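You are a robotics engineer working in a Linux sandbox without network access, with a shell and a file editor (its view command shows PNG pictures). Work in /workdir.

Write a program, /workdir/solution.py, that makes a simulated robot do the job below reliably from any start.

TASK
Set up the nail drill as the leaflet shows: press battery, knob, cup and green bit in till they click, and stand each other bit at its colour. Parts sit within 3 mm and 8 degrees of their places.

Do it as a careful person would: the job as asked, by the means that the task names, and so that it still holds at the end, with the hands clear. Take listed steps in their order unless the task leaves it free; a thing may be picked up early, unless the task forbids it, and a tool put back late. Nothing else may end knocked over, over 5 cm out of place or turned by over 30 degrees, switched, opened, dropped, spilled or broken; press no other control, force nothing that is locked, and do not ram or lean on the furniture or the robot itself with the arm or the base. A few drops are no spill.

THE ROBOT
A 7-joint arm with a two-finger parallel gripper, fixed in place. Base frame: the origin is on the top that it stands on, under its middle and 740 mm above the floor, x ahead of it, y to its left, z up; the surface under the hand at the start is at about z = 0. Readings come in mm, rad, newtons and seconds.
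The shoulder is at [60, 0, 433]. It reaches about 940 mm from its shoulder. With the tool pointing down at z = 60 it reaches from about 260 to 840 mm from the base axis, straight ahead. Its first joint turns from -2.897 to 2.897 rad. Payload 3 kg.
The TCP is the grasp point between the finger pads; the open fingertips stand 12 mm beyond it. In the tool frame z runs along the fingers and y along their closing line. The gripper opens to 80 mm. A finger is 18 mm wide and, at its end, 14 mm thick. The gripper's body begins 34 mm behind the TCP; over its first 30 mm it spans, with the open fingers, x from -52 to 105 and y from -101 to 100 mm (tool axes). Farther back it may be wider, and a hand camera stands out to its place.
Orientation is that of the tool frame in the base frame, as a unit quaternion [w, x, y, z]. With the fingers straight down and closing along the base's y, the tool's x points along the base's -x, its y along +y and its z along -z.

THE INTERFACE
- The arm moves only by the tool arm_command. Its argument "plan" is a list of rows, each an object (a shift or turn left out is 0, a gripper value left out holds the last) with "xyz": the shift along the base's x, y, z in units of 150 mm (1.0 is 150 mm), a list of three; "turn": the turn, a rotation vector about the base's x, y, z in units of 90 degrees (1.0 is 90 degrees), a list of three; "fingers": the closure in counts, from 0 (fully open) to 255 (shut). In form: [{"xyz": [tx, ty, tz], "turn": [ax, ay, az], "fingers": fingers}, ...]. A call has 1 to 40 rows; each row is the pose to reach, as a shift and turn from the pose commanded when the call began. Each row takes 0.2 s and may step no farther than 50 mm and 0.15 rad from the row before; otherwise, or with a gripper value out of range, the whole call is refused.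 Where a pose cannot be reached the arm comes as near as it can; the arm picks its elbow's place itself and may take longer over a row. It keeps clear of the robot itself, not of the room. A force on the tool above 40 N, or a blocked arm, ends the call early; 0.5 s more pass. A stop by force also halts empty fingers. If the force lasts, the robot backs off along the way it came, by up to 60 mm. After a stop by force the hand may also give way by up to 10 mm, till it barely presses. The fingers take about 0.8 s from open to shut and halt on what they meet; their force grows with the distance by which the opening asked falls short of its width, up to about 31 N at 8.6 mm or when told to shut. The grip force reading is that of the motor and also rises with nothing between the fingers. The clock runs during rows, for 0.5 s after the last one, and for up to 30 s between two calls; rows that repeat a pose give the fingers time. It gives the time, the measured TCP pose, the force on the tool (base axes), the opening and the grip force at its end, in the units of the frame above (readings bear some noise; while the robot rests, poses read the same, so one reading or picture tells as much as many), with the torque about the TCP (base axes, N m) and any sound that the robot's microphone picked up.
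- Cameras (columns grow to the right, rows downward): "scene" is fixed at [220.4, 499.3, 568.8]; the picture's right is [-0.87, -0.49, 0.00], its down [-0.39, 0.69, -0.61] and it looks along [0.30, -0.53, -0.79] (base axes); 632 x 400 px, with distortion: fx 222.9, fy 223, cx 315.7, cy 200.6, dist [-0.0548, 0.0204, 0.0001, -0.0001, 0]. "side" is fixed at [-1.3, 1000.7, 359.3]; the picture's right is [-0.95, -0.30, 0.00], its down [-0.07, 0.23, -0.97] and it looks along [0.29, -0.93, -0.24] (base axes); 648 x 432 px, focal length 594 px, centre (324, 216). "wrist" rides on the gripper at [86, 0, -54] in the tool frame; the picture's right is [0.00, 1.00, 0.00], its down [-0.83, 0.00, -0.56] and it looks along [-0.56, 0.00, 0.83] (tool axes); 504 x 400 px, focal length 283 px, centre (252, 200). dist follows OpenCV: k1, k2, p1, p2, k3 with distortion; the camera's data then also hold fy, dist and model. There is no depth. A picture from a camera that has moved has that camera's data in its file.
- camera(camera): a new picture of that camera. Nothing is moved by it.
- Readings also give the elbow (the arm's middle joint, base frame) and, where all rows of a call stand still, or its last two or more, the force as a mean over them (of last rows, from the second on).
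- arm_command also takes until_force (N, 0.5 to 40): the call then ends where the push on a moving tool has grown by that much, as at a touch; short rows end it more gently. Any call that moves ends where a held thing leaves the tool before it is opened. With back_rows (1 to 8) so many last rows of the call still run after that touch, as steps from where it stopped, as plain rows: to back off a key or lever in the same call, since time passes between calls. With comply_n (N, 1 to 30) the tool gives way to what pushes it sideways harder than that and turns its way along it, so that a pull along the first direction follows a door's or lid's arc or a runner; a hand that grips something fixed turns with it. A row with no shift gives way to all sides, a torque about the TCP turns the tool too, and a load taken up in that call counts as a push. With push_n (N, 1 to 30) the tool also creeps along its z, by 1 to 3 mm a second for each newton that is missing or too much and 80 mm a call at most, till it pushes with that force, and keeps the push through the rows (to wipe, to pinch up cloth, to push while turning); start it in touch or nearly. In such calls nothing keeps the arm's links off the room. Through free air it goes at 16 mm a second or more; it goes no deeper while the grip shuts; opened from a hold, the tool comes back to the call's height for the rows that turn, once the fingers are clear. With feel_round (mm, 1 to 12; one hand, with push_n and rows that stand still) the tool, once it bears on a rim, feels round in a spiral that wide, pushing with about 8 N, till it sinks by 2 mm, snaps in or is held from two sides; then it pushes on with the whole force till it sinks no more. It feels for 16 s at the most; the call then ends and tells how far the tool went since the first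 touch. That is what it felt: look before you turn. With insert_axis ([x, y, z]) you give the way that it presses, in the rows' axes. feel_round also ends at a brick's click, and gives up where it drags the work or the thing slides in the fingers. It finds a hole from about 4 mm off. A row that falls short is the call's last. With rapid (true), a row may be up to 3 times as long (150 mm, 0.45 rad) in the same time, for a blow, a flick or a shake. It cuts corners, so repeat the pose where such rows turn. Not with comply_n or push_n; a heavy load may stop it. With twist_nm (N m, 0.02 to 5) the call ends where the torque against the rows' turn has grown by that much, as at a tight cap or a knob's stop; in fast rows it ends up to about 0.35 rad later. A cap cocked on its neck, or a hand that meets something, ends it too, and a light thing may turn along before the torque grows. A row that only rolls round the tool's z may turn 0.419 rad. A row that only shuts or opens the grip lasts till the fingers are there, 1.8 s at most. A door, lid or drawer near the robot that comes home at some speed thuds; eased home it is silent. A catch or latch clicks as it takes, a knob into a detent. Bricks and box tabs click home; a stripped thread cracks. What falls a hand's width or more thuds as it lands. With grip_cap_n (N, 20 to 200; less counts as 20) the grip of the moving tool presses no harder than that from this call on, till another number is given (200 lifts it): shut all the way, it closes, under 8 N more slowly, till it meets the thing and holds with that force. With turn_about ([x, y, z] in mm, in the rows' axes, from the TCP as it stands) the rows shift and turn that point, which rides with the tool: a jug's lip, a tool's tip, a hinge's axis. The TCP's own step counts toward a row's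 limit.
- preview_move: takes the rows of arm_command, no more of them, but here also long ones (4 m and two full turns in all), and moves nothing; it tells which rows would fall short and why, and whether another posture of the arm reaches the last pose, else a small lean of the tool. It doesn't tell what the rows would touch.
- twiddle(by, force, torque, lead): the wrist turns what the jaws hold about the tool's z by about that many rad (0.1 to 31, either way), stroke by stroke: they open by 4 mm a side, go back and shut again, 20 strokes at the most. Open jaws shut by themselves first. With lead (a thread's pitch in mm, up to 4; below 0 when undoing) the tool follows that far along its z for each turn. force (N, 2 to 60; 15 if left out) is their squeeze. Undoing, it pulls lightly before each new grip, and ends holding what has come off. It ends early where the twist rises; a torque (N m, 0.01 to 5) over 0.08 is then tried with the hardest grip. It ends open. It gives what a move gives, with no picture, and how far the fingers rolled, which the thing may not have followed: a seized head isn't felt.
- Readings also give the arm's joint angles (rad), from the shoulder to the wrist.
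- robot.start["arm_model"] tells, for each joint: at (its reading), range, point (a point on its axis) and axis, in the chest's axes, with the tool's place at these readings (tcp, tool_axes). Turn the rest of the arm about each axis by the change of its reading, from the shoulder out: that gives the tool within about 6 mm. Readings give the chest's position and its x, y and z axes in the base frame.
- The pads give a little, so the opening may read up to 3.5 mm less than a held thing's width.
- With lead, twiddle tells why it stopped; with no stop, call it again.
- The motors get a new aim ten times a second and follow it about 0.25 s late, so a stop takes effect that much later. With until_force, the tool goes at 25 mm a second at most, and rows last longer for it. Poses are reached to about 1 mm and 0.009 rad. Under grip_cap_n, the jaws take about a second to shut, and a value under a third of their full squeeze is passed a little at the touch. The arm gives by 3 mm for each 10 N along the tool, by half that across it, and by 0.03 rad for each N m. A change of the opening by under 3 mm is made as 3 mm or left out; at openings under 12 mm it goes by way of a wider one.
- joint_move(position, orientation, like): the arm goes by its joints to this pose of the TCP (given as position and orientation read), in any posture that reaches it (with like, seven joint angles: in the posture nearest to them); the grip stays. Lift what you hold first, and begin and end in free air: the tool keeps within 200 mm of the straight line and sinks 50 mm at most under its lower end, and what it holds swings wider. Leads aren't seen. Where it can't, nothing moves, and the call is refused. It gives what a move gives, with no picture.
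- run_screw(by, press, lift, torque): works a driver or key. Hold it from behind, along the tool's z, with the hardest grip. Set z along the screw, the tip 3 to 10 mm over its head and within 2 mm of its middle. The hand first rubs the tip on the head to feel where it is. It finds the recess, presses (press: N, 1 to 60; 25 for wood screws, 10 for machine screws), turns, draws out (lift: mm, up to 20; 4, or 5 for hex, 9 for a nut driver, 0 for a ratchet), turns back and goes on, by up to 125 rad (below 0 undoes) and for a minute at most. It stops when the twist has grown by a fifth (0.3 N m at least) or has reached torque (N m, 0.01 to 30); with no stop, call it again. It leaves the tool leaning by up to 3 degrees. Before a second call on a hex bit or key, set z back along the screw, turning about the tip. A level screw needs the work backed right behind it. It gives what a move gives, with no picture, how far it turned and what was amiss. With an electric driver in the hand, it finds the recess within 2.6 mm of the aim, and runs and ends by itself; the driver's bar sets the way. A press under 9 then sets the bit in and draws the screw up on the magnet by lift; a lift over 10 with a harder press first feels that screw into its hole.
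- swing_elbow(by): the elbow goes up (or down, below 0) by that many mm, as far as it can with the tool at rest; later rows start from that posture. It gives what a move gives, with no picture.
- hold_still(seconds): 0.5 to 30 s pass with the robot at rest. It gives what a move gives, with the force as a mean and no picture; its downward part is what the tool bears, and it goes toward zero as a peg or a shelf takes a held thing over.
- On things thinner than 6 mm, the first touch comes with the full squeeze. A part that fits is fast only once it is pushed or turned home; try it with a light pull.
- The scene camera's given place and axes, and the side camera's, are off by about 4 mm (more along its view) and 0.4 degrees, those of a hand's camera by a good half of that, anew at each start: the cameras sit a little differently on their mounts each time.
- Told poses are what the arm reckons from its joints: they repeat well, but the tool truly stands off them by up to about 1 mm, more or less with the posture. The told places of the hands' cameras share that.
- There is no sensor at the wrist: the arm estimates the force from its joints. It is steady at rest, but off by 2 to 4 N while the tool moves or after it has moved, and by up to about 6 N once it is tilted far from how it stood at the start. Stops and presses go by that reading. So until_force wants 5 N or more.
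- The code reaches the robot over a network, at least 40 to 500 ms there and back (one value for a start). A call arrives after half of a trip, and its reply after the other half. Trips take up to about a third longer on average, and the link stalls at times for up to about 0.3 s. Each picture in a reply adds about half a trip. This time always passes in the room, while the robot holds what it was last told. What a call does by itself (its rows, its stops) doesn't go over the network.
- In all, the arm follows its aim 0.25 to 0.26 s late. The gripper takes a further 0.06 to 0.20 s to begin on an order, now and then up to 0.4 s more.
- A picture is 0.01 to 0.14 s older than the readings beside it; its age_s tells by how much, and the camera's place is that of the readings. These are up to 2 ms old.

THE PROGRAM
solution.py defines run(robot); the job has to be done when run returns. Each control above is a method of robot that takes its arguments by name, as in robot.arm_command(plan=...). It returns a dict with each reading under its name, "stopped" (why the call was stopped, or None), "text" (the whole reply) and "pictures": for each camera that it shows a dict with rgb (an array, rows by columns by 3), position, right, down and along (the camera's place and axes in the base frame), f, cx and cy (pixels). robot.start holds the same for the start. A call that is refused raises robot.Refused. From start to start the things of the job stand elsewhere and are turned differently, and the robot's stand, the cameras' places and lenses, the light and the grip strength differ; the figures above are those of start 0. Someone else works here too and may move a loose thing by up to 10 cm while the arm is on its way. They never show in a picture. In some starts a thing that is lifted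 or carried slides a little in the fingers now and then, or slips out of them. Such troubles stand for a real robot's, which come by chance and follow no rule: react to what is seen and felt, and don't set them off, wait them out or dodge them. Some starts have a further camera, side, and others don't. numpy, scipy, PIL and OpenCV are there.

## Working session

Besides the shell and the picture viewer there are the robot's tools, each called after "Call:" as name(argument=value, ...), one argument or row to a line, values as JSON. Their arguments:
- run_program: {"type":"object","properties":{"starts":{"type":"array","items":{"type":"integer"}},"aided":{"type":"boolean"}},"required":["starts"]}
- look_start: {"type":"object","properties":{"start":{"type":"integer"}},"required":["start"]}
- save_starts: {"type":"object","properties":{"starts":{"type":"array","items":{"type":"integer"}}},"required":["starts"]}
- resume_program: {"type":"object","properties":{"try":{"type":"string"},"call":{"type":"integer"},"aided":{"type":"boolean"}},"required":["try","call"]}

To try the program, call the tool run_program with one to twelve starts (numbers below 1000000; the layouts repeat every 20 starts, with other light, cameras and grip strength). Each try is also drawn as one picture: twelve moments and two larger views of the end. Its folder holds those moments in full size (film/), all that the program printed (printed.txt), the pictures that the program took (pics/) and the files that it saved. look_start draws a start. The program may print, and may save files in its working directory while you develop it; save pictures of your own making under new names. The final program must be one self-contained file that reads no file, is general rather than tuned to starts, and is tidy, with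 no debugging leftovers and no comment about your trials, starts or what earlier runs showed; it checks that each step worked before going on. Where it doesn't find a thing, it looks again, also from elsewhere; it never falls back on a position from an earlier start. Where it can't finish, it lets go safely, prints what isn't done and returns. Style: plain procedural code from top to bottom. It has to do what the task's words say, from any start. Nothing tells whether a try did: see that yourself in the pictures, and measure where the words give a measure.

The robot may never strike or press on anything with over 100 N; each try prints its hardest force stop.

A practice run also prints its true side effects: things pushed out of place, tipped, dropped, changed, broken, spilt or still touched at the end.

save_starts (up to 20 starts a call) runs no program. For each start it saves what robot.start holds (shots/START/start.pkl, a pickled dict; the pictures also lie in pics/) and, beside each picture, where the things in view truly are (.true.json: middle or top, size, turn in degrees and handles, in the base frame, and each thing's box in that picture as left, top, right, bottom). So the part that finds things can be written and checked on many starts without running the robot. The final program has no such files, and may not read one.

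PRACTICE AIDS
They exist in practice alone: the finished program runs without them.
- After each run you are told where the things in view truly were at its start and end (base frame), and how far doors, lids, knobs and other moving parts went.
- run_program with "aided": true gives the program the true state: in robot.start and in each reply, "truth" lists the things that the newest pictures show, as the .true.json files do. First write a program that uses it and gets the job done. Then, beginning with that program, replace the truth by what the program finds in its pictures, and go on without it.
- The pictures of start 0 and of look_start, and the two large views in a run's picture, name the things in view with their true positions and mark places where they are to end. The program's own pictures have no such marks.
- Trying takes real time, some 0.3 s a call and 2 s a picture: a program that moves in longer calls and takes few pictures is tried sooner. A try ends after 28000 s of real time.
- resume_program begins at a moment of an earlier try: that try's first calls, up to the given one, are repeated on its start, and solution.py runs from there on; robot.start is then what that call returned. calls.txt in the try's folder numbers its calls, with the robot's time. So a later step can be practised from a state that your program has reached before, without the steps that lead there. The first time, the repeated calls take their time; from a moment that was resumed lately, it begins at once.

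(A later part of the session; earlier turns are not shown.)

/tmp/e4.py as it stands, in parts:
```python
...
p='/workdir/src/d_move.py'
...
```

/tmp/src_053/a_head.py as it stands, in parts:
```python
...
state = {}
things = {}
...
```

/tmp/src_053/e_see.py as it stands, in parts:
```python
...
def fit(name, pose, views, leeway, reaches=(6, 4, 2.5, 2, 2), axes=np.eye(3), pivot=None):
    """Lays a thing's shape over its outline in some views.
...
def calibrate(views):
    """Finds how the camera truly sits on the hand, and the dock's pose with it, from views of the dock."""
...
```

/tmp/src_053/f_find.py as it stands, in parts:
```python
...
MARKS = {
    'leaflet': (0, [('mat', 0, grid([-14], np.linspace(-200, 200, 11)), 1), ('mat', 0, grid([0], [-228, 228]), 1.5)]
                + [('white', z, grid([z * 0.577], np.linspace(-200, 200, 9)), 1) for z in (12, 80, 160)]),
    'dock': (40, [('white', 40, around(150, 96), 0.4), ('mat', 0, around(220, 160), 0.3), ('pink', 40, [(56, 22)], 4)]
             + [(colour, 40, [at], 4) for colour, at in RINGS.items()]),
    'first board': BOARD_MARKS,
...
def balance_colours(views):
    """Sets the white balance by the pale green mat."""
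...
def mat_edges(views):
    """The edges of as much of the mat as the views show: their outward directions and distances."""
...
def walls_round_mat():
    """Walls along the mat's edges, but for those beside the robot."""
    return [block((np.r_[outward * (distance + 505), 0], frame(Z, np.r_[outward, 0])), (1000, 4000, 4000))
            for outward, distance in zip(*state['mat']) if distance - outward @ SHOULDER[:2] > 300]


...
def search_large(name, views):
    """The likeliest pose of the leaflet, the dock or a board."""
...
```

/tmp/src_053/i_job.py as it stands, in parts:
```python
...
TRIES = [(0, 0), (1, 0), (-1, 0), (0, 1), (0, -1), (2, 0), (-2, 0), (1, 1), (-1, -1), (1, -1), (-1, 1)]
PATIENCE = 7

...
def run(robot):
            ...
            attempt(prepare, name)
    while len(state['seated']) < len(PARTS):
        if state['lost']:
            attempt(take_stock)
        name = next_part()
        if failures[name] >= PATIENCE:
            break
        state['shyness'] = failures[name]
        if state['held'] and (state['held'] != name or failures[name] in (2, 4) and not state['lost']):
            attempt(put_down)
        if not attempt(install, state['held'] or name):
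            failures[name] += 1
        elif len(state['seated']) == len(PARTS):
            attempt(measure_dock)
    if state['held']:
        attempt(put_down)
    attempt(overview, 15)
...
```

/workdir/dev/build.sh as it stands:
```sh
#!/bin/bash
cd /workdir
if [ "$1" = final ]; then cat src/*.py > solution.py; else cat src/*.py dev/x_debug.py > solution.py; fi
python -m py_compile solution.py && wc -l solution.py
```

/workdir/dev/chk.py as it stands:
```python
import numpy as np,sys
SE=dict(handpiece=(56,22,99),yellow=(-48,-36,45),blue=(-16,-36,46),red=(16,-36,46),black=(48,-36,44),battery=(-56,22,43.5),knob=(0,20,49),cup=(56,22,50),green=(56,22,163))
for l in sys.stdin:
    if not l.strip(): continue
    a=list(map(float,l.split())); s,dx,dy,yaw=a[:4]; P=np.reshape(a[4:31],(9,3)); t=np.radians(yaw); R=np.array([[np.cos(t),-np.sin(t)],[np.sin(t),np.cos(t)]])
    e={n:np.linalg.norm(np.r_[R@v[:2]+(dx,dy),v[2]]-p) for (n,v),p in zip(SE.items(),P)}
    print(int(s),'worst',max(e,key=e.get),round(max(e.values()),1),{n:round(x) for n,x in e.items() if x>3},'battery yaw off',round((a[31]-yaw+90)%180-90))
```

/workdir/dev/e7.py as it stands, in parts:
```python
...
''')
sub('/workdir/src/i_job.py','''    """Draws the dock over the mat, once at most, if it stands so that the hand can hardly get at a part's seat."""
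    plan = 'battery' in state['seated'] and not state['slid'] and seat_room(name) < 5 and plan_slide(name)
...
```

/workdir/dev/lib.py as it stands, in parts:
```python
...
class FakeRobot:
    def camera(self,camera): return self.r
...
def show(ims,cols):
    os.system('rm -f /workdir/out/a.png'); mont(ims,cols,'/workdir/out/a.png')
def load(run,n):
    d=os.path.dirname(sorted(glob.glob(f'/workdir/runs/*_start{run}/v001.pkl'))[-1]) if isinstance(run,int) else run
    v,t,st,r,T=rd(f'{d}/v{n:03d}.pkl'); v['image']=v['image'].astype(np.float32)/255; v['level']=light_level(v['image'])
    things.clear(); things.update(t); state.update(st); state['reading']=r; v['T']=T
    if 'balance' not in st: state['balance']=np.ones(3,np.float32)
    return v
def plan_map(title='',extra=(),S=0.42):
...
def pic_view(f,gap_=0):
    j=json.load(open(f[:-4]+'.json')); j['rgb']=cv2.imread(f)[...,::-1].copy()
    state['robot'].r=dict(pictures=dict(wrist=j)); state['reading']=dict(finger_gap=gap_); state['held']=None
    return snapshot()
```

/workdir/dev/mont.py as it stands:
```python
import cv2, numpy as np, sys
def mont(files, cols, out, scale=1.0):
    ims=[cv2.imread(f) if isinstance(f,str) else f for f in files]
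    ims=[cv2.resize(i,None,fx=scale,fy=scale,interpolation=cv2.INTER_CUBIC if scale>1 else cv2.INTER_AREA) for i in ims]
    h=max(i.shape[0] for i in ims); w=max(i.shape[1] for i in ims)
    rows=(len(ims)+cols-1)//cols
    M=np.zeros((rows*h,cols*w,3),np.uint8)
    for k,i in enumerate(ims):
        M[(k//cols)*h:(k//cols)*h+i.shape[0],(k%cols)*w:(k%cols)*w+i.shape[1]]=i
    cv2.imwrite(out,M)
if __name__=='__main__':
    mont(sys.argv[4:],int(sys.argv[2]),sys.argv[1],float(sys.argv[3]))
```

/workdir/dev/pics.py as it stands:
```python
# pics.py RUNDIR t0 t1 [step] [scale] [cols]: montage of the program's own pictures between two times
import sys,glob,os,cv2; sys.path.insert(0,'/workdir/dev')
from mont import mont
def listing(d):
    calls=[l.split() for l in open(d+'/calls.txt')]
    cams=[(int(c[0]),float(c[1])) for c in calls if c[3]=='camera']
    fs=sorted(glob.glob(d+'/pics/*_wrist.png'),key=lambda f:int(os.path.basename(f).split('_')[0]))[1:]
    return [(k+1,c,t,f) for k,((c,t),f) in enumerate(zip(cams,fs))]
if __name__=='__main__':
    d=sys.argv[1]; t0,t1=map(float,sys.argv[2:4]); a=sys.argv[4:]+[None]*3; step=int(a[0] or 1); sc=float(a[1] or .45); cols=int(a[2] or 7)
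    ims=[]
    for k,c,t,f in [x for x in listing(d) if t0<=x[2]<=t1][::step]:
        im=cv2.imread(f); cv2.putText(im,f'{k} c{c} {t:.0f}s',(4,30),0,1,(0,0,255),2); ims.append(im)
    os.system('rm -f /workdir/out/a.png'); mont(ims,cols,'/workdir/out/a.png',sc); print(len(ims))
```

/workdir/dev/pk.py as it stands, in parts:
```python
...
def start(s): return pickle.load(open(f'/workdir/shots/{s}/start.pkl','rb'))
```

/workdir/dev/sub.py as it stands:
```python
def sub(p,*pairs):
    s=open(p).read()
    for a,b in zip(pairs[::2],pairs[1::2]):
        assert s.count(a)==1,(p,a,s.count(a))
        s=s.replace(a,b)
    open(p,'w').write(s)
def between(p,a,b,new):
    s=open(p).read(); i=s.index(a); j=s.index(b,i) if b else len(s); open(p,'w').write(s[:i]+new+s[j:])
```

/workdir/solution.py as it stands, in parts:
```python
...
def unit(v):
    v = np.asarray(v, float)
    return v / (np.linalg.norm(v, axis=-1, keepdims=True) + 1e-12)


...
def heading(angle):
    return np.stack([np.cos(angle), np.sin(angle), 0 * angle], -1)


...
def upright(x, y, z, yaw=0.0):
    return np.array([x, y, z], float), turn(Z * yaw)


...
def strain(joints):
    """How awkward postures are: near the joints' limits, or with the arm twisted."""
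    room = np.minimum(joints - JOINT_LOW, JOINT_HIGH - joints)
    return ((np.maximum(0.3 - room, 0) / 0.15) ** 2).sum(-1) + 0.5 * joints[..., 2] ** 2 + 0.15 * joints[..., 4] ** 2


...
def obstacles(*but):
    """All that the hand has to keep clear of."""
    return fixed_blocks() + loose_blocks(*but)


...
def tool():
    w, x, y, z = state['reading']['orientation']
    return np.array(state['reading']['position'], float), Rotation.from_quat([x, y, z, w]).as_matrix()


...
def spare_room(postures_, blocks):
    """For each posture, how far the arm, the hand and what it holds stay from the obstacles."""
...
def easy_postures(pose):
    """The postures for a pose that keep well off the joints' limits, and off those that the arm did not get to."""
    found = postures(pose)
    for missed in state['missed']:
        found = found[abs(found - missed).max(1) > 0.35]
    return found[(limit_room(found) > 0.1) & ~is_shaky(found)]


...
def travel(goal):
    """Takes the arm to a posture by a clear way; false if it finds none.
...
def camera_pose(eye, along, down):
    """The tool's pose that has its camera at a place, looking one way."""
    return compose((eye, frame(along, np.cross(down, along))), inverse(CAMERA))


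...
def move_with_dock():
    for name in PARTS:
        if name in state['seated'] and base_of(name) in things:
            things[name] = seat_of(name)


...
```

```bash
cd /workdir && python dev/chk.py <<'E'
440 327 165 162 267 161 99 384 185 45 354 195 46 324 204 46 293 214 44 374 127 44 321 146 49 267 161 50 267 161 163 162
441 370 -43 145 313 -29 99 431 -42 45 404 -23 46 377 -4 46 352 14 44 403 -93 44 359 -59 49 312 -29 50 312 -28 163 -35
442 313 193 147 253 205 99 372 198 45 346 215 46 318 232 46 292 250 44 348 145 44 302 177 49 254 205 50 253 205 163 -32
443 335 217 8 388 247 99 293 175 45 324 179 46 356 184 46 388 188 44 277 231 44 332 237 49 388 247 50 388 247 163 8
444 336 193 -15 396 200 99 281 171 45 312 162 46 342 154 46 373 146 44 288 229 43 342 212 49 396 200 50 396 200 163 -15
445 315 203 -43 371 182 99 256 209 45 279 188 46 302 166 46 326 144 44 288 258 44 328 218 49 371 182 50 371 182 163 -43
446 312 123 156 252 126 99 370 137 45 341 150 46 312 163 46 283 176 44 354 81 44 303 105 49 251 126 50 252 126 163 156
448 318 161 88 299 219 99 352 112 45 353 144 46 355 176 46 356 208 44 294 106 43 298 162 49 299 218 50 299 219 163 -93
449 383 -48 -52 434 -79 99 326 -31 45 345 -57 46 365 -82 46 384 -108 44 367 10 43 399 -35 49 435 -79 50 434 -79 163 128
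E
ls runs/054_start447 runs/054_start447/film; grep -c . runs/054_start447/calls.txt; grep camera runs/054_start447/calls.txt | awk '{printf "%s:%s ",$1,$2}'
```

```text
440 worst red 1.1 {} battery yaw off 0
441 worst handpiece 1.5 {} battery yaw off 0
442 worst yellow 1.3 {} battery yaw off 1
443 worst handpiece 0.7 {} battery yaw off 0
444 worst knob 0.9 {} battery yaw off 0
445 worst battery 1.4 {} battery yaw off 0
446 worst battery 1.0 {} battery yaw off 0
448 worst handpiece 1.6 {} battery yaw off -1
449 worst yellow 1.6 {} battery yaw off 0
runs/054_start447:
calls.txt
film
film.png
pics
printed.txt
solution.py

runs/054_start447/film:
00_0s.png
01_68s.png
02_94s.png
03_140s.png
04_194s.png
05_305s.png
06_378s.png
07_518s.png
08_708s.png
09_919s.png
10_1021s.png
11_1134s.png
764
3:4.0 5:5.9 7:8.1 10:11.7 15:20.0 17:52.4 20:56.4 25:65.1 28:70.0 31:73.7 34:77.8 38:85.5 41:90.1 44:96.2 49:105.7 52:112.1 56:119.3 59:125.1 64:134.6 68:143.9 72:151.5 75:156.4 79:163.7 84:172.6 87:178.7 90:185.1 93:189.8 98:199.0 103:207.5 108:252.1 110:254.4 112:256.2 119:265.2 170:329.7 174:335.2 177:340.3 179:342.6 181:344.5 186:350.8 200:363.6 202:367.0 204:370.0 237:407.6 242:419.2 244:421.5 246:423.4 251:429.9 265:446.9 267:450.5 269:453.5 284:474.4 291:489.7 293:492.0 295:493.9 300:500.1 321:523.7 323:526.5 325:529.0 343:551.2 350:563.2 352:565.5 354:567.4 359:574.9 373:590.0 375:593.3 377:596.6 384:608.4 388:613.9 395:629.0 397:631.3 399:633.1 404:640.1 428:672.2 430:674.5 432:676.8 445:694.8 452:708.2 454:710.4 456:712.3 463:721.6 489:752.0 491:754.5 493:757.0 498:764.4 502:770.2 508:784.1 510:786.5 512:788.5 517:795.6 544:845.3 546:847.7 548:849.8 571:873.4 575:879.0 581:888.5 585:896.3 593:912.5 595:914.7 597:916.5 602:923.6 615:945.8 617:947.8 619:950.2 621:952.1 623:954.1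 628:964.7 630:967.0 632:968.8 637:976.0 674:1018.0 676:1020.6 678:1022.9 684:1030.9 688:1036.3 694:1046.7 696:1048.7 698:1051.2 700:1052.7 702:1055.3 706:1062.7 708:1064.5 710:1066.6 712:1068.7 714:1070.4 718:1077.7 720:1079.9 722:1081.9 724:1083.9 726:1085.8 730:1093.2 732:1095.5 734:1097.2 736:1099.5 738:1101.3 742:1108.4 744:1110.6 746:1112.1 748:1114.2 750:1116.1 754:1123.2 756:1125.3 758:1127.3 760:1128.9 762:1130.8 764:1134.1 
```

View /workdir/runs/054_start447/film.png

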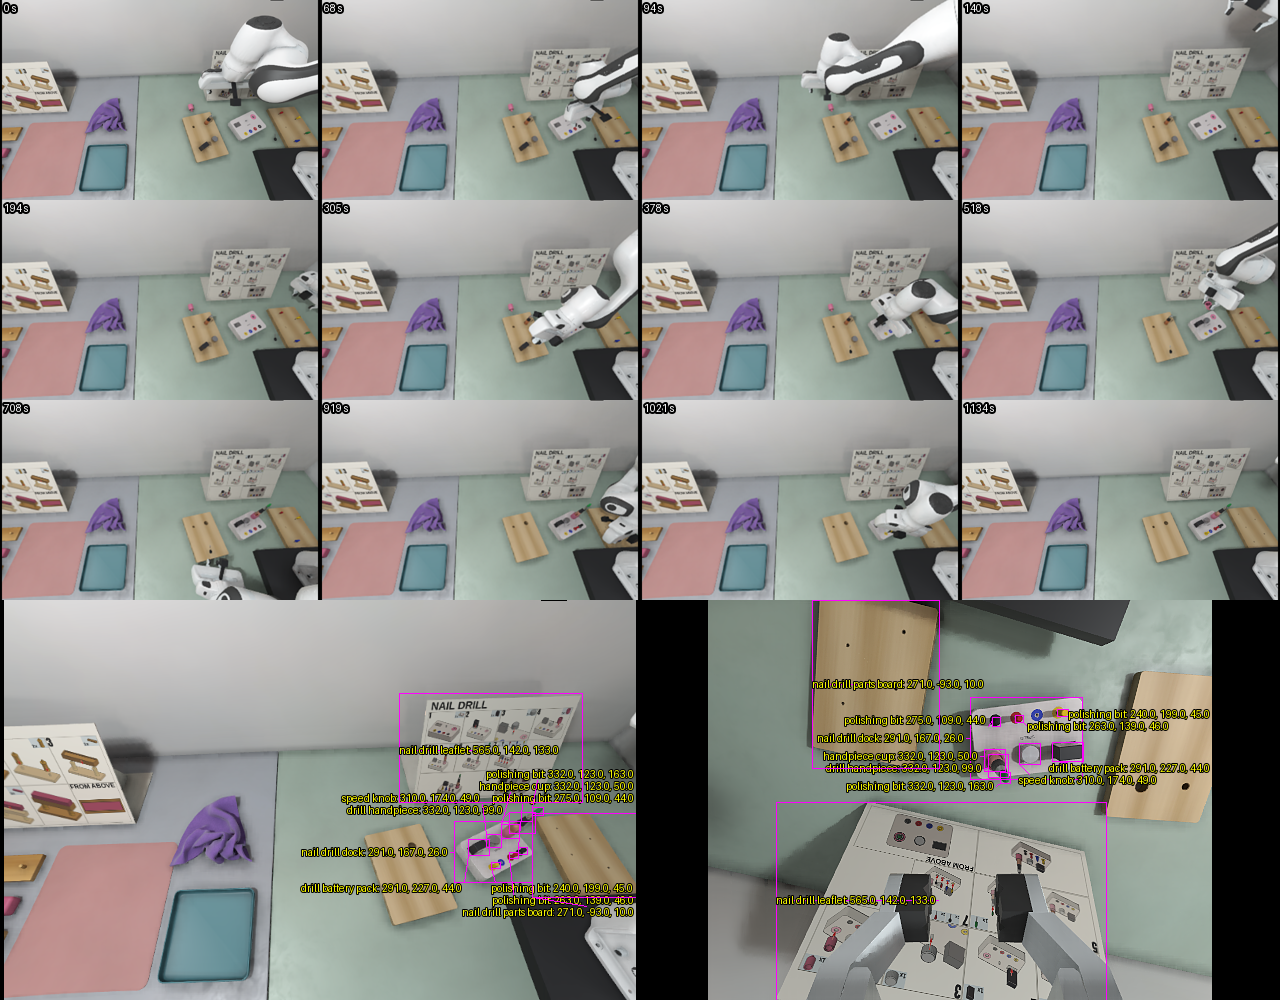

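```bash
cd /workdir/dev && python pics.py /workdir/runs/054_start447 910 965 1 0.62 5; sed -n 600,616p ../runs/054_start447/calls.txt
```

```text
10
600 921.3 s arm_command
601 923.5 s arm_command
602 923.6 s camera
603 927.5 s joint_move
604 928.4 s joint_move
605 929.4 s joint_move
606 930.4 s joint_move
607 931.4 s joint_move
608 932.4 s joint_move
609 933.9 s joint_move
610 937.1 s joint_move
611 939.2 s joint_move
612 941.2 s joint_move
613 943.5 s joint_move
614 945.7 s joint_move
615 945.8 s camera
616 947.7 s joint_move
```

View /workdir/out/a.png

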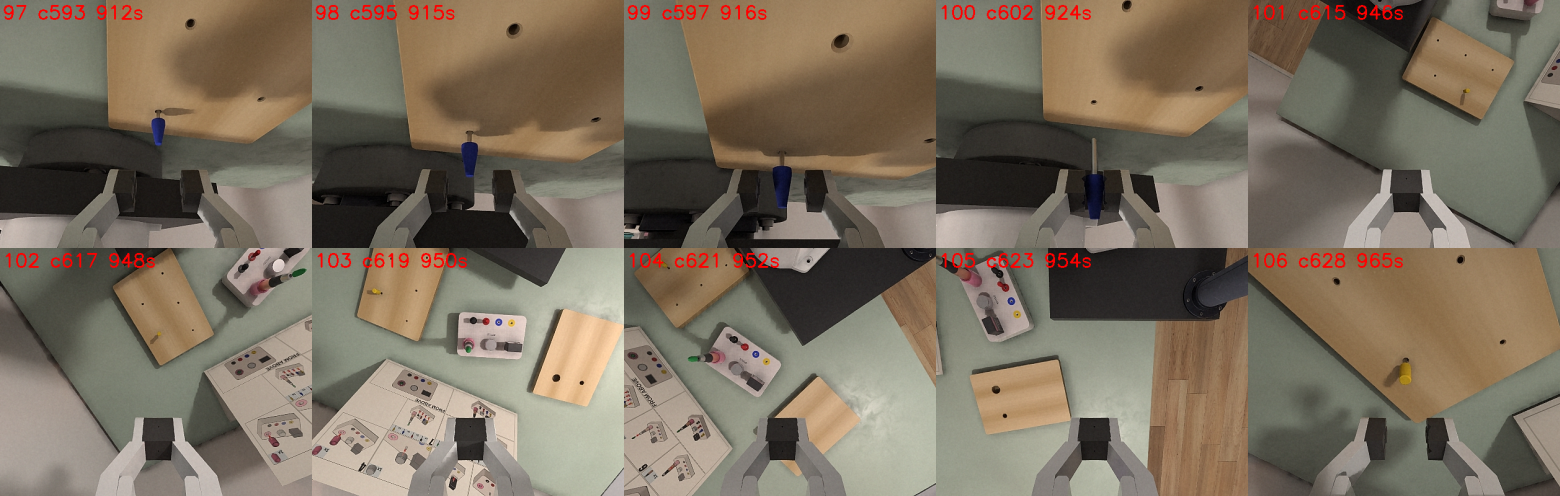

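```bash
cd /workdir && cat src/b_arm.py | sed -n 1,191p; cat > dev/t98.py <<'E'
from lib import *
L=listing('/workdir/runs/054_start447'); V={k:pic_view(f,80) for k,_,t,f in L if k<14}
n=next(i for i in range(1,12) if V[i]['told'][0][2]<420)
views=[V[k] for k in range(1,n)]
balance_colours(views); state['mat']=mat_edges(views); state['walls']=walls_round_mat(); state['seated']=[]
for m in MARKS: things[m]=search_large(m,views)
calibrate([V[k] for k in range(n,n+6)])
for m in set(MARKS)-{'dock'}: things[m]=fit(m,things[m],views,(5,5,.2,.01,.01,2))[0]
pickle.dump((dict(things),{k:x for k,x in state.items() if k not in('robot',)}),open('/workdir/out/world447.pkl','wb'))
print(n,{m:p[0] for m,p in things.items()})
show([plan_map('447',S=.7)],1)
E
cd dev && python t98.py
```

```text
# ---------------------------------------------------------------- the arm and its room

SHOULDER = np.array([60.0, 0, 433])
JOINT_AXES = (2, 1, 2, 1, 2, 1, 2)
JOINT_STEPS = np.array([[0, 0, 0], [0, 0, 0], [0, 0, 316], [82.5, 0, 0], [-82.5, 0, 384],
                        [0, 0, 0], [-88, 0, 207]])
JOINT_LOW = np.array([-2.86, -1.72, -2.86, 0.11, -2.86, -0.57, -3.64])
JOINT_HIGH = np.array([2.86, 1.72, 2.86, 3.03, 2.86, 3.12, 2.07])
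# Balls (x, y, z, radius) that cover the links, in the frame of the joint that carries them.
LINK_BALLS = {
    2: [(0, 0, -80, 65), (82, 45, 0, 65)],
    3: [(0, -45, 0, 65), (-80, 0, 90, 65)],
    4: [(0, 0, -220, 65), (0, 50, -165, 52), (0, 80, -115, 42), (0, 85, -65, 45), (0, 65, 0, 62)],
    5: [(0, 0, 0, 56), (-45, 0, 0, 56), (-88, 0, -40, 52), (-88, 0, 5, 52), (-88, 0, 45, 50)]}
SHOULDER_BALLS = [(0, 80, 0), (0, -80, 0), (0, 0, 0), (0, 0, -120), (0, 0, -200)]
CAMERA = (np.array([86.0, 0, -54]), frame([-0.5614, 0, 0.8275], Y))
TIP = 12.0


def block(pose, size, rounded=False):
    """An obstacle: a box, or a cylinder along its z."""
    return pose[0], pose[1], np.asarray(size, float) / 2, rounded


def upright(x, y, z, yaw=0.0):
    return np.array([x, y, z], float), turn(Z * yaw)


TABLE = block(upright(0, 0, -500), (4000, 4000, 1000))
LOW_AIR = block(upright(0, 0, -440), (4000, 4000, 1000))
# The robot's plate and its pole, then its pedestal and its fixed links.
STAND = [block(upright(-25, 42, 85), (346, 346, 30)), block(upright(-165, 165, 600), (90, 90, 1000), True),
         block(upright(0, 0, 35), (280, 280, 70), True), block(upright(0, 0, 160), (200, 190, 120)),
         block(upright(60, 0, 300), (160, 160, 400), True), block(upright(60, 0, 433), (250, 250, 130), True)]


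def shell(low, high, step):
    """Points on the faces of a box."""
    points = grid(*[np.linspace(a, b, int(np.ceil((b - a) / step)) + 1) for a, b in zip(low, high)])
    return points[((points == low) | (points == high)).any(1)]


FINGER_POINTS = np.vstack([shell((-9, 0, -5), (9, 14, TIP), 6)] + [
    grid([-10, 0, 10], [y - 10, y], [z]) for y, z in ((18, -11), (23, -17), (27, -23), (27, -29))])
CAMERA_POINTS = apply(CAMERA, shell((-17, -11, -26), (17, 11, 0), 14))
BODY_POINTS = np.vstack([
    shell((-20, -100, -70), (20, 100, -34), 15), shell((-31, -103, -128), (31, 103, -85), 30),
    shell((-52, -17, -80), (-28, 17, -46), 18), grid([-50, -25], [-90, -60], [-135, -105]),
    np.linspace((35, 0, -82), (80, 0, -60), 5), CAMERA_POINTS])


def finger_points(opening):
    finger = FINGER_POINTS + Y * opening / 2
    return np.vstack([finger, finger * (1, -1, 1)])


def distance_to(obstacle, points):
    centre, rotation, half, rounded = obstacle
    local = abs((points - centre) @ rotation)
    if rounded:
        local, half = np.stack([np.hypot(local[..., 0], local[..., 1]), local[..., 2]], -1), half[1:]
    local = local - half
    return np.sqrt((np.maximum(local, 0) ** 2).sum(-1)) + np.minimum(local.max(-1), 0)


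def clearance(points, margins, obstacles):
    """For each set of points (sets by points by 3), the least spare distance to the obstacles, 40 at most."""
    spare = np.full(len(points), 40.0)
    middle = (points.max(1) + points.min(1)) / 2
    reach = np.linalg.norm(points.max(1) - middle, axis=1) + np.max(margins) + 40
    for obstacle in obstacles:
        near = np.flatnonzero((spare > -3) & (distance_to(obstacle, middle) < reach))
        if len(near):
            spare[near] = np.minimum(spare[near], (distance_to(obstacle, points[near]) - margins).min(1))
    return spare


def spin(axis, angles):
    """Rotations about the y (1) or z (2) axis."""
    i, j = (axis + 1) % 3, (axis + 2) % 3
    rotation = np.zeros(np.shape(angles) + (3, 3))
    rotation[..., axis, axis] = 1
    rotation[..., i, i] = rotation[..., j, j] = np.cos(angles)
    rotation[..., j, i] = np.sin(angles)
    rotation[..., i, j] = -np.sin(angles)
    return rotation


def link_frames(joints):
    """The frames of the seven joints for many postures; the last one is the tool's."""
    position, rotation, frames = np.tile(SHOULDER, (len(joints), 1)), np.eye(3), []
    for k in range(7):
        position = position + rotation @ JOINT_STEPS[k]
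        rotation = rotation @ spin(JOINT_AXES[k], joints[:, k])
        frames.append((position, rotation))
    return frames


def carried(frames, points):
    return frames[0][:, None] + np.asarray(points, float) @ frames[1].transpose(0, 2, 1)


def jacobians(frames):
    """For each posture and joint, how the tool shifts (in units of 300 mm) and turns with it."""
    axes = np.stack([rotation[:, :, k] for (_, rotation), k in zip(frames, JOINT_AXES)], 1)
    arms = np.stack([frames[6][0] - position for position, _ in frames], 1)
    return np.concatenate([np.cross(axes, arms) / 300, axes], 2)


def hand_clearance(poses, opening, obstacles):
    """For each pose, how far the hand stays from the obstacles; the robot wants its camera well off its column."""
    column = [each for each in obstacles if each is STAND[4]]
    return np.min([clearance(carried(poses, finger_points(opening)), 0.8, obstacles),
                   clearance(carried(poses, BODY_POINTS), 4, obstacles),
                   clearance(carried(poses, CAMERA_POINTS), 20, column)], 0)


def arm_clearance(joints, obstacles):
    """For each posture, how far the links stay from the obstacles; of the robot itself, the shoulder counts."""
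    frames = link_frames(joints)
    others = [each for each in obstacles if not any(each is own for own in STAND[2:])]
    shoulder = carried(frames[0], SHOULDER_BALLS)
    spare = np.full(len(joints), 40.0)
    for link, balls in LINK_BALLS.items():
        centres, radii = carried(frames[link], np.array(balls)[:, :3]), np.array(balls)[:, 3]
        spare = np.minimum(spare, clearance(centres, radii + 8, others))
        if link >= 4 and len(others) < len(obstacles):
            apart = np.linalg.norm(centres[:, None] - shoulder[:, :, None], axis=-1) - radii
            spare = np.minimum(spare, apart.min((1, 2)) - 75)
    return spare


def postures(pose, rolls=np.arange(-3.6, 2.05, 0.04)):
    """All postures that reach a pose, for these angles of the last joint."""
    hand = pose[1] @ spin(2, -rolls)
    span = pose[0] - hand @ JOINT_STEPS[6] - SHOULDER
    upper, lower = np.hypot(82.5, 316), np.hypot(82.5, 384)
    with np.errstate(invalid='ignore'):
        elbow = np.arccos(((span ** 2).sum(1) - upper ** 2 - lower ** 2) / (2 * upper * lower))
        elbow += np.arctan2(82.5, 316) + np.arctan2(82.5, 384)
        forearm = spin(1, -elbow) @ np.array([82.5, 0, 316]) + JOINT_STEPS[4]
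        seen = np.einsum('nij,ni->nj', hand, span)
        spread = np.arccos(forearm[:, 2] / np.hypot(seen[:, 0], seen[:, 2]))
    found = []
    for side in (1, -1):
        wrist = (np.arctan2(-seen[:, 0], seen[:, 2]) + side * spread + 1) % (2 * np.pi) - 1
        local = np.einsum('nij,nj->ni', spin(1, wrist), seen) * np.sign(forearm[:, :1])
        twist = np.arctan2(-local[:, 1], local[:, 0])
        top = hand @ spin(1, -wrist) @ spin(2, -twist) @ spin(1, -elbow)
        for lean in (1, -1):
            found.append(np.stack([np.arctan2(lean * top[:, 1, 2], lean * top[:, 0, 2]),
                                   lean * np.arccos(np.clip(top[:, 2, 2], -1, 1)),
                                   np.arctan2(lean * top[:, 2, 1], -lean * top[:, 2, 0]),
                                   elbow, twist, wrist, rolls], 1))
    found = np.vstack(found)
    return found[((found > JOINT_LOW) & (found < JOINT_HIGH)).all(1)]


def limit_room(joints):
    return np.minimum(joints - JOINT_LOW, JOINT_HIGH - joints).min(-1)


def is_shaky(joints):
    """Which postures the arm cannot rest in: those near singular, with the upper arm upright and the wrist in line."""
    shaky = (abs(joints[:, 1]) < 0.25) & (np.cos(joints[:, 4]) > 0.3)
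    if shaky.any():
        shaky[shaky] = np.linalg.svd(jacobians(link_frames(joints[shaky])), compute_uv=False)[:, -1] < 0.11
    return shaky


def strain(joints):
    """How awkward postures are: near the joints' limits, or with the arm twisted."""
    room = np.minimum(joints - JOINT_LOW, JOINT_HIGH - joints)
    return ((np.maximum(0.3 - room, 0) / 0.15) ** 2).sum(-1) + 0.5 * joints[..., 2] ** 2 + 0.15 * joints[..., 4] ** 2


def follow(joints, pose):
    """The posture that the arm comes to on a straight way to a pose, or None where it cannot."""
    joints = np.array(joints, float)
    for _ in range(40):
        frames = link_frames(joints[None])
        position, rotation = frames[6][0][0], frames[6][1][0]
        error = np.r_[(pose[0] - position) / 300, turn_between(rotation, pose[1])]
        if np.linalg.norm(error) < 1e-3:
            return joints
        room = np.clip(np.minimum(joints - JOINT_LOW, JOINT_HIGH - joints) / 0.2, 0.02, 1)
        jacobian = jacobians(frames)[0].T * room
        step = room * (jacobian.T @ np.linalg.solve(jacobian @ jacobian.T + 1e-5 * np.eye(6), error))
        joints = np.clip(joints + step * min(1, 0.15 / abs(step).max()), JOINT_LOW + 0.01, JOINT_HIGH - 0.01)
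    return None
6 {'leaflet': array([472.31, 142.8 ,   0.25]), 'dock': array([291.17, 167.69,  39.63]), 'first board': array([271.78, -91.5 ,  19.83]), 'second board': array([250.31, 412.94,  19.92])}
```

View /workdir/out/a.png

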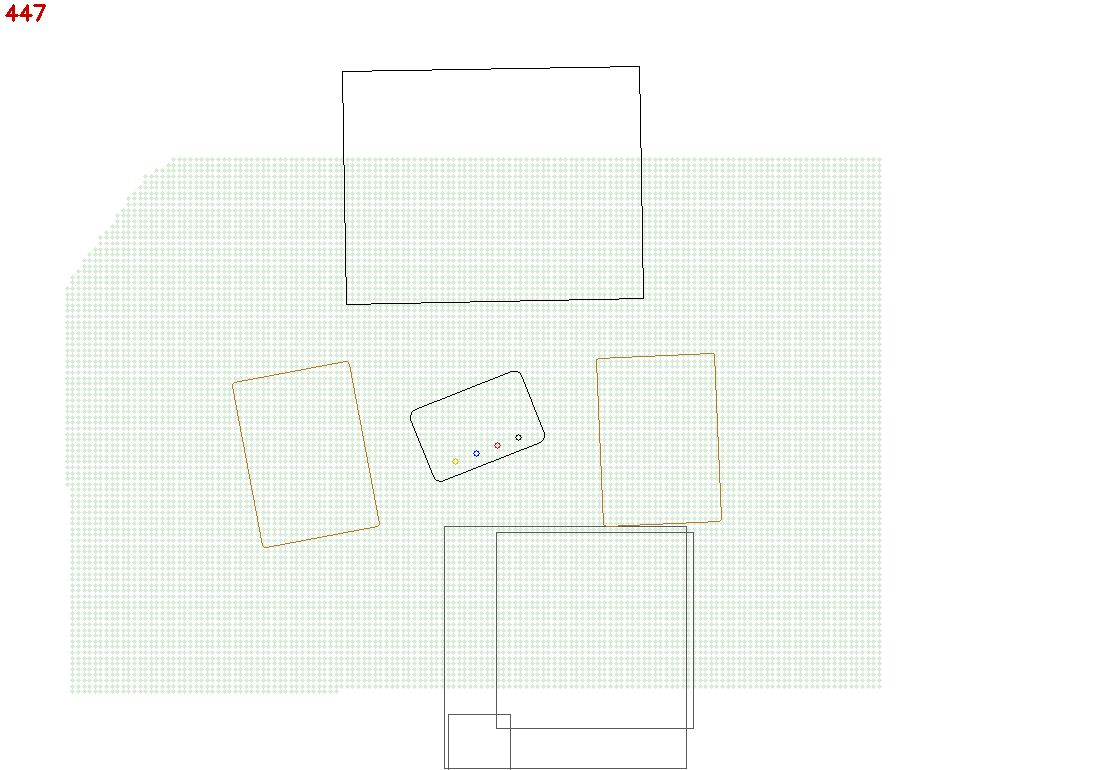

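```bash
cd /workdir && cat src/*.py > solution.py && cat >> solution.py <<'E'
import pickle
np.set_printoptions(suppress=True,linewidth=170,precision=1)
def tell(tag,cam='wrist'):
    r=state['robot'].camera(camera=cam); T=r.get('truth') or []
    print(tag,[(t['centre'],t['tilt']) for t in T if 'polishing' in t['name'] and int(t['size'][2])==48])
def run(robot):
    t,st=pickle.load(open('/workdir/out/world447.pkl','rb')); things.update(t); state.update(st)
    state.update(robot=robot, reading=robot.start, heard='', held=None, hold=None, doubted=[], brought=set(), missed=[],seated=['battery','knob','cup','handpiece','green','black','red'])
    move_with_dock(); things['yellow']=upright(313,-132,5)
    state['aim']=tool(); print('at',tool()[0],tool()[1][:,2],robot.start.get('heard')); tell('start'); tell('scene','scene')
    try: tell('side','side')
    except Exception as e: print('no side')
    for eye,at in (((330,0,190),(140,100,0)),((330,200,260),(100,170,0)),((170,400,200),(60,150,0)),((200,-330,200),(60,-120,0)),((420,-250,250),(560,50,0)),((420,520,250),(560,250,0))):
        eye=np.array(eye,float); along=unit(np.array(at)-eye); ch=[]
        for a in np.arange(0,6.28,.3):
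            f=easy_postures(camera_pose(eye,along,heading(np.array(a))))
            ch+=[(strain(p),p) for p in f[np.argsort(strain(f))[:2]] if spare_room(p[None],obstacles())[0]>15]
        ok=any(travel(p) for _,p in sorted(ch,key=lambda e:e[0])[:4])
        tell((eye,ok))
E
python -m py_compile solution.py
```

```text
(no output)
```

Call:
resume_program(
  try="054_start447",
  call=609,
  aided=true,
)

```text
start 447: the program ran to its end; ended at 982 s after 29 calls; force stops 0; side effects: none; picture: runs/055_start447/film.png
truly, at the start (base frame, mm): nail drill dock middle [291.0, 167.0, 26.0], turned -69.0 degrees; drill handpiece middle [316.0, 388.0, 59.0], turned 101.0 degrees; polishing bit middle [313.0, -132.0, 28.0], turned 92.0 degrees; polishing bit middle [189.0, -56.0, 29.0], turned 92.0 degrees; polishing bit middle [348.0, -49.0, 29.0], turned 92.0 degrees; polishing bit middle [221.0, 20.0, 5.0], turned -120.0 degrees; drill battery pack middle [186.0, 435.0, 49.0], turned -59.0 degrees; speed knob middle [224.0, 366.0, 29.0], turned 101.0 degrees; handpiece cup middle [415.0, 456.0, 15.0], turned 96.0 degrees; polishing bit middle [227.0, -134.0, 30.0], turned 92.0 degrees; nail drill parts board middle [251.0, 412.0, 10.0], turned -79.0 degrees; nail drill leaflet middle [565.0, 142.0, 133.0], turned -89.0 degrees
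truly, at the end (base frame, mm): nail drill dock middle [291.0, 167.0, 26.0], turned -69.0 degrees; drill handpiece middle [332.0, 123.0, 99.0], turned 56.0 degrees; polishing bit middle [313.0, -132.0, 28.0], turned 92.0 degrees; polishing bit middle [263.0, 139.0, 46.0], turned -69.0 degrees; polishing bit middle [275.0, 109.0, 44.0], turned 30.0 degrees; drill battery pack middle [291.0, 227.0, 44.0], turned -69.0 degrees; speed knob middle [310.0, 174.0, 49.0], turned -59.0 degrees; handpiece cup middle [332.0, 123.0, 50.0], turned -58.0 degrees; polishing bit middle [332.0, 123.0, 163.0], turned 118.0 degrees; nail drill parts board middle [251.0, 412.0, 10.0], turned -79.0 degrees; nail drill leaflet middle [565.0, 142.0, 133.0], turned -89.0 degrees
at [261.3  33.2 173.8] [-0.1 -0.1 -1. ] thud, thud
start [([116.0, -27.0, 7.0], 101)]
scene [([116.0, -27.0, 7.0], 101)]
side [([116.0, -27.0, 7.0], 101)]
(array([330.,   0., 190.]), True) [([116.0, -27.0, 7.0], 101)]
(array([330., 200., 260.]), True) [([116.0, -27.0, 7.0], 101)]
(array([170., 400., 200.]), True) []
(array([ 200., -330.,  200.]), True) []
(array([ 420., -250.,  250.]), True) []
(array([420., 520., 250.]), True) []
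```

```bash
cd /workdir && dev/build.sh final && cmp solution.py /tmp/solution_053.py && echo restored
```

```text
1914 solution.py
restored
```

```bash
cd /workdir && ls runs/055_start447/pics | tail -24 && python - <<'E'
import sys,glob,cv2,os; sys.path.insert(0,'dev')
from mont import mont
fs=sorted(glob.glob('runs/055_start447/pics/*.png'),key=lambda f:int(os.path.basename(f).split('_')[0]))[-9:]
print(fs)
mont([cv2.resize(cv2.imread(f),(504,400)) for f in fs[:6]],3,'out/a.png')
E
```

```text
660_wrist.json
660_wrist.png
661_scene.json
661_scene.png
662_side.json
662_side.png
668_wrist.json
668_wrist.png
672_wrist.json
672_wrist.png
674_wrist.json
674_wrist.png
679_wrist.json
679_wrist.png
681_wrist.json
681_wrist.png
688_wrist.json
688_wrist.png
['runs/055_start447/pics/660_wrist.png', 'runs/055_start447/pics/661_scene.png', 'runs/055_start447/pics/662_side.png', 'runs/055_start447/pics/668_wrist.png', 'runs/055_start447/pics/672_wrist.png', 'runs/055_start447/pics/674_wrist.png', 'runs/055_start447/pics/679_wrist.png', 'runs/055_start447/pics/681_wrist.png', 'runs/055_start447/pics/688_wrist.png']
```

View /workdir/out/a.png

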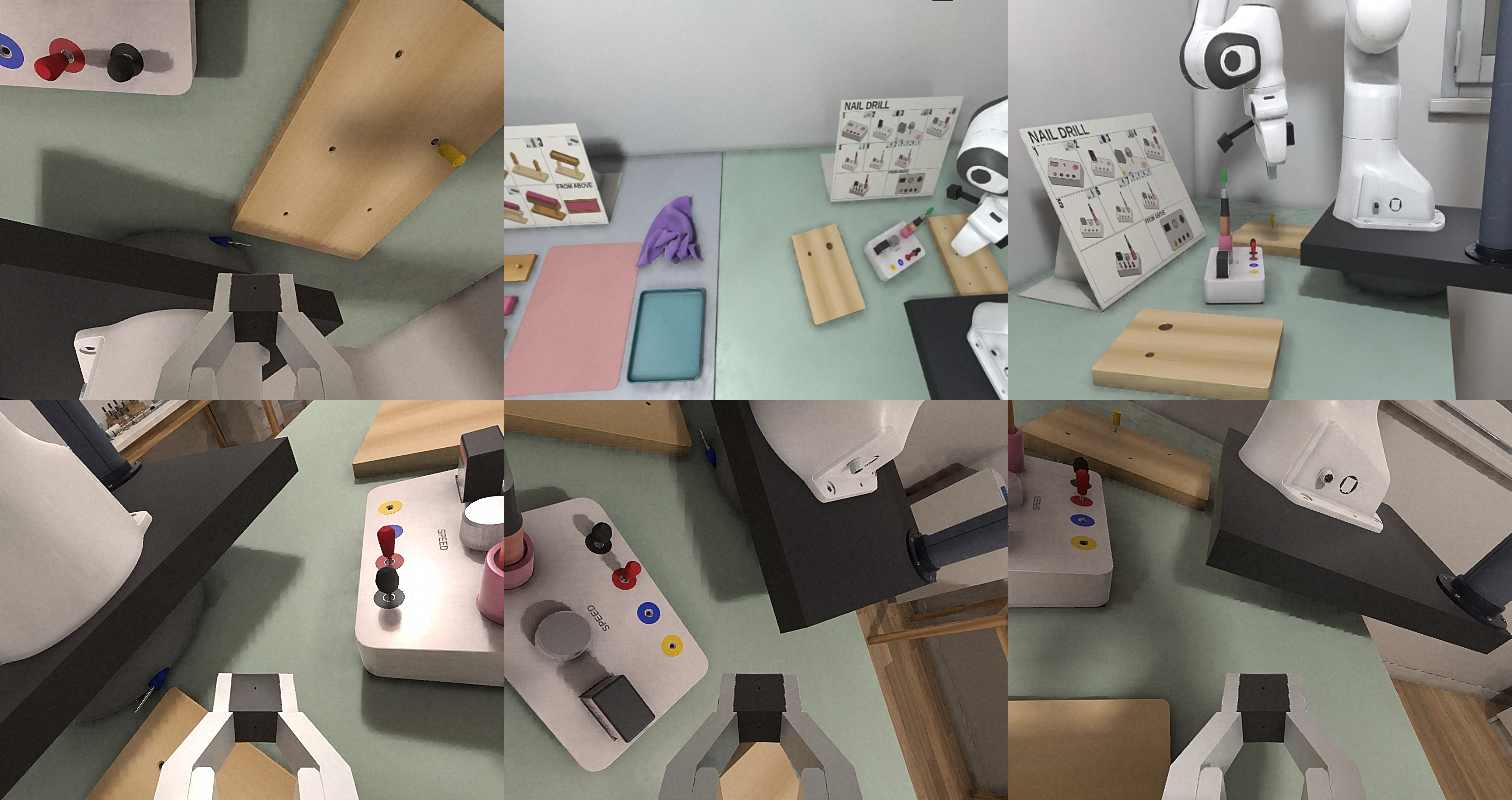

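```bash
cd /workdir/dev && python pics.py /workdir/runs/054_start440 290 1020 1 0.3 11
```

```text
70
```

View /workdir/out/a.png

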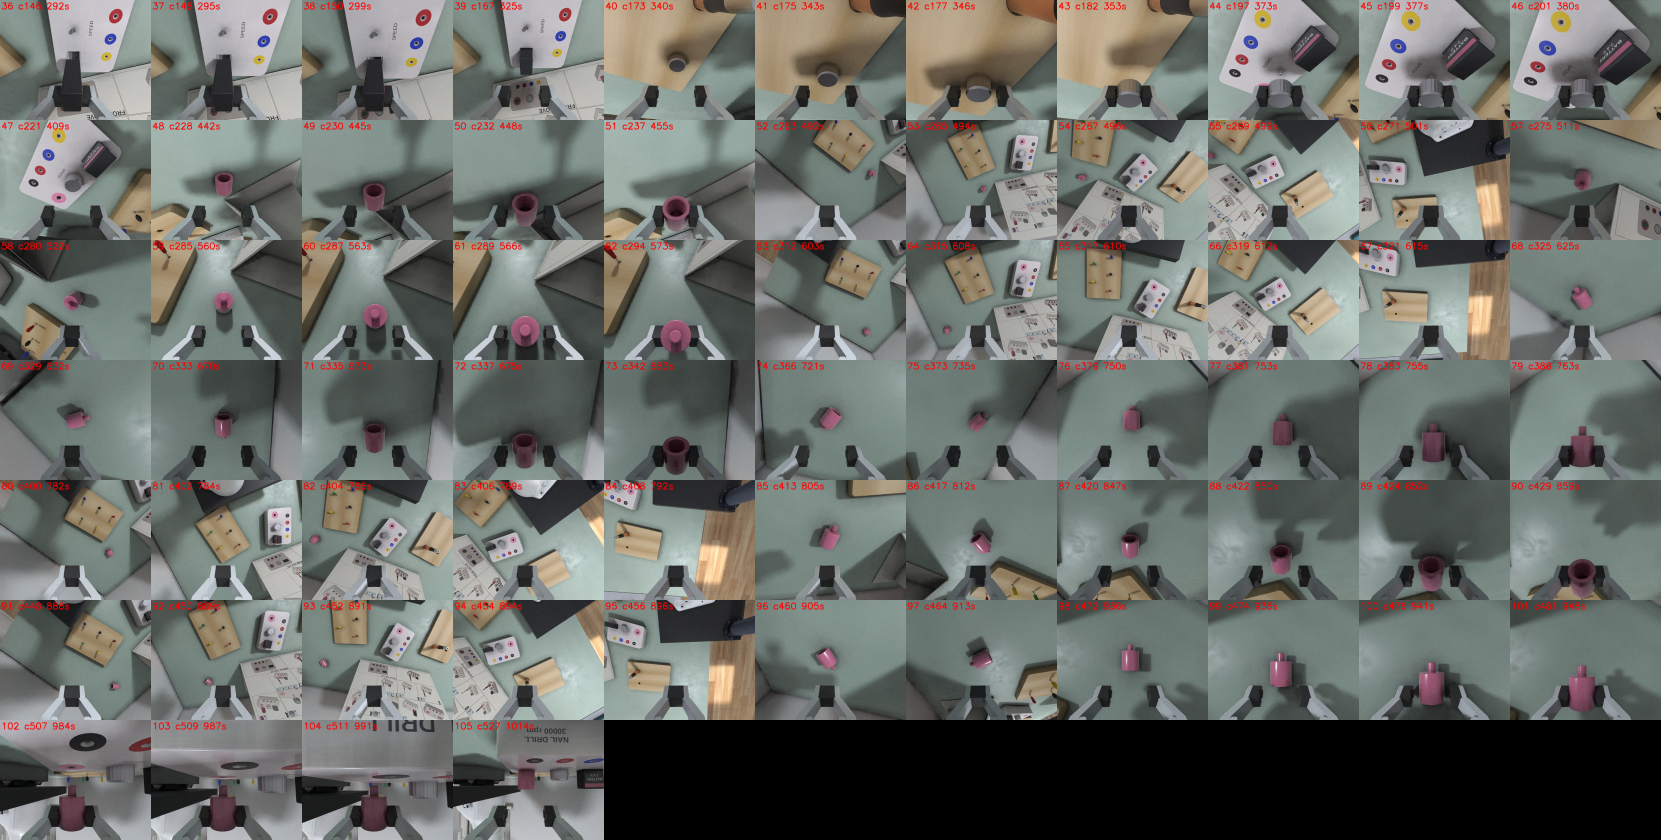

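```bash
cd /workdir/dev && python - <<'E'
from pics import listing
L=listing('/workdir/runs/053_start436'); print(len(L),[(k,int(t)) for k,c,t,f in L if k%6==0])
E
python pics.py /workdir/runs/053_start436 1000 1740 3 0.36 9
```

```text
180 [(6, 28), (12, 88), (18, 133), (24, 196), (30, 231), (36, 349), (42, 405), (48, 480), (54, 548), (60, 617), (66, 679), (72, 733), (78, 818), (84, 877), (90, 942), (96, 984), (102, 1032), (108, 1083), (114, 1131), (120, 1179), (126, 1226), (132, 1319), (138, 1374), (144, 1419), (150, 1473), (156, 1518), (162, 1582), (168, 1637), (174, 1691), (180, 1734)]
27
```

View /workdir/out/a.png

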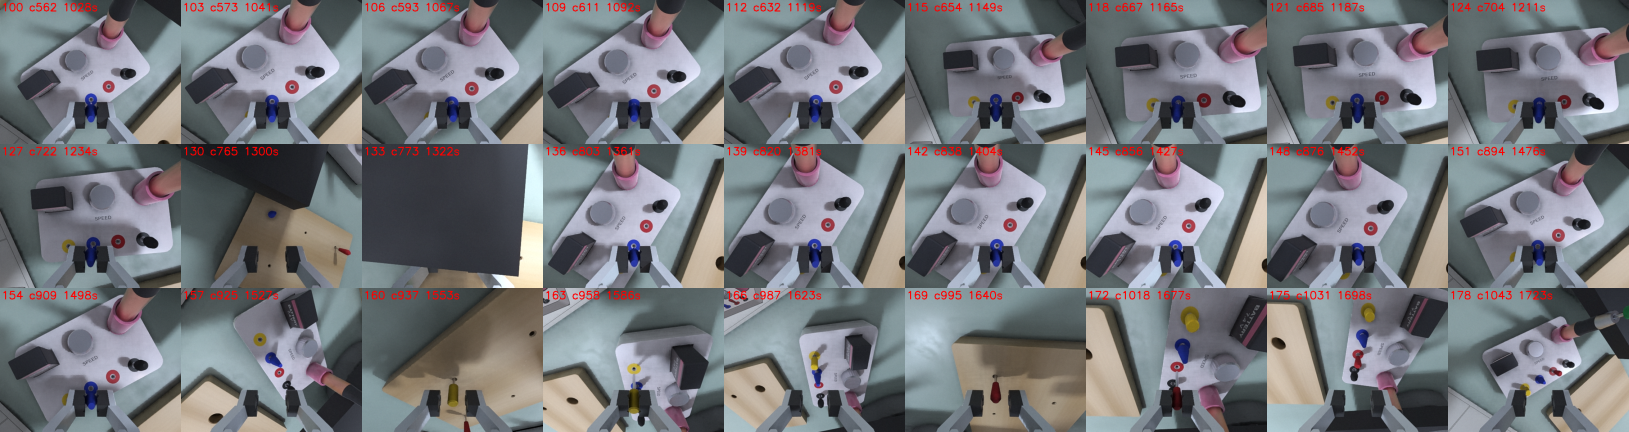

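```bash
cd /workdir && python - <<'E'
import sys; sys.path.insert(0,'dev')
from sub import *
sub('src/i_job.py','PATIENCE = 7','PATIENCE = 10','failures[name] in (2, 4) and','failures[name] in (2, 4, 7) and')
E
dev/build.sh final && awk 'length>120' solution.py; diff solution.py /tmp/solution_053.py; grep -nE "open\(|pickle|truth|/workdir|start [0-9]" solution.py
```

```text
1914 solution.py
1560c1560
< PATIENCE = 10
---
> PATIENCE = 7
1904c1904
<         if state['held'] and (state['held'] != name or failures[name] in (2, 4, 7) and not state['lost']):
---
>         if state['held'] and (state['held'] != name or failures[name] in (2, 4) and not state['lost']):
```

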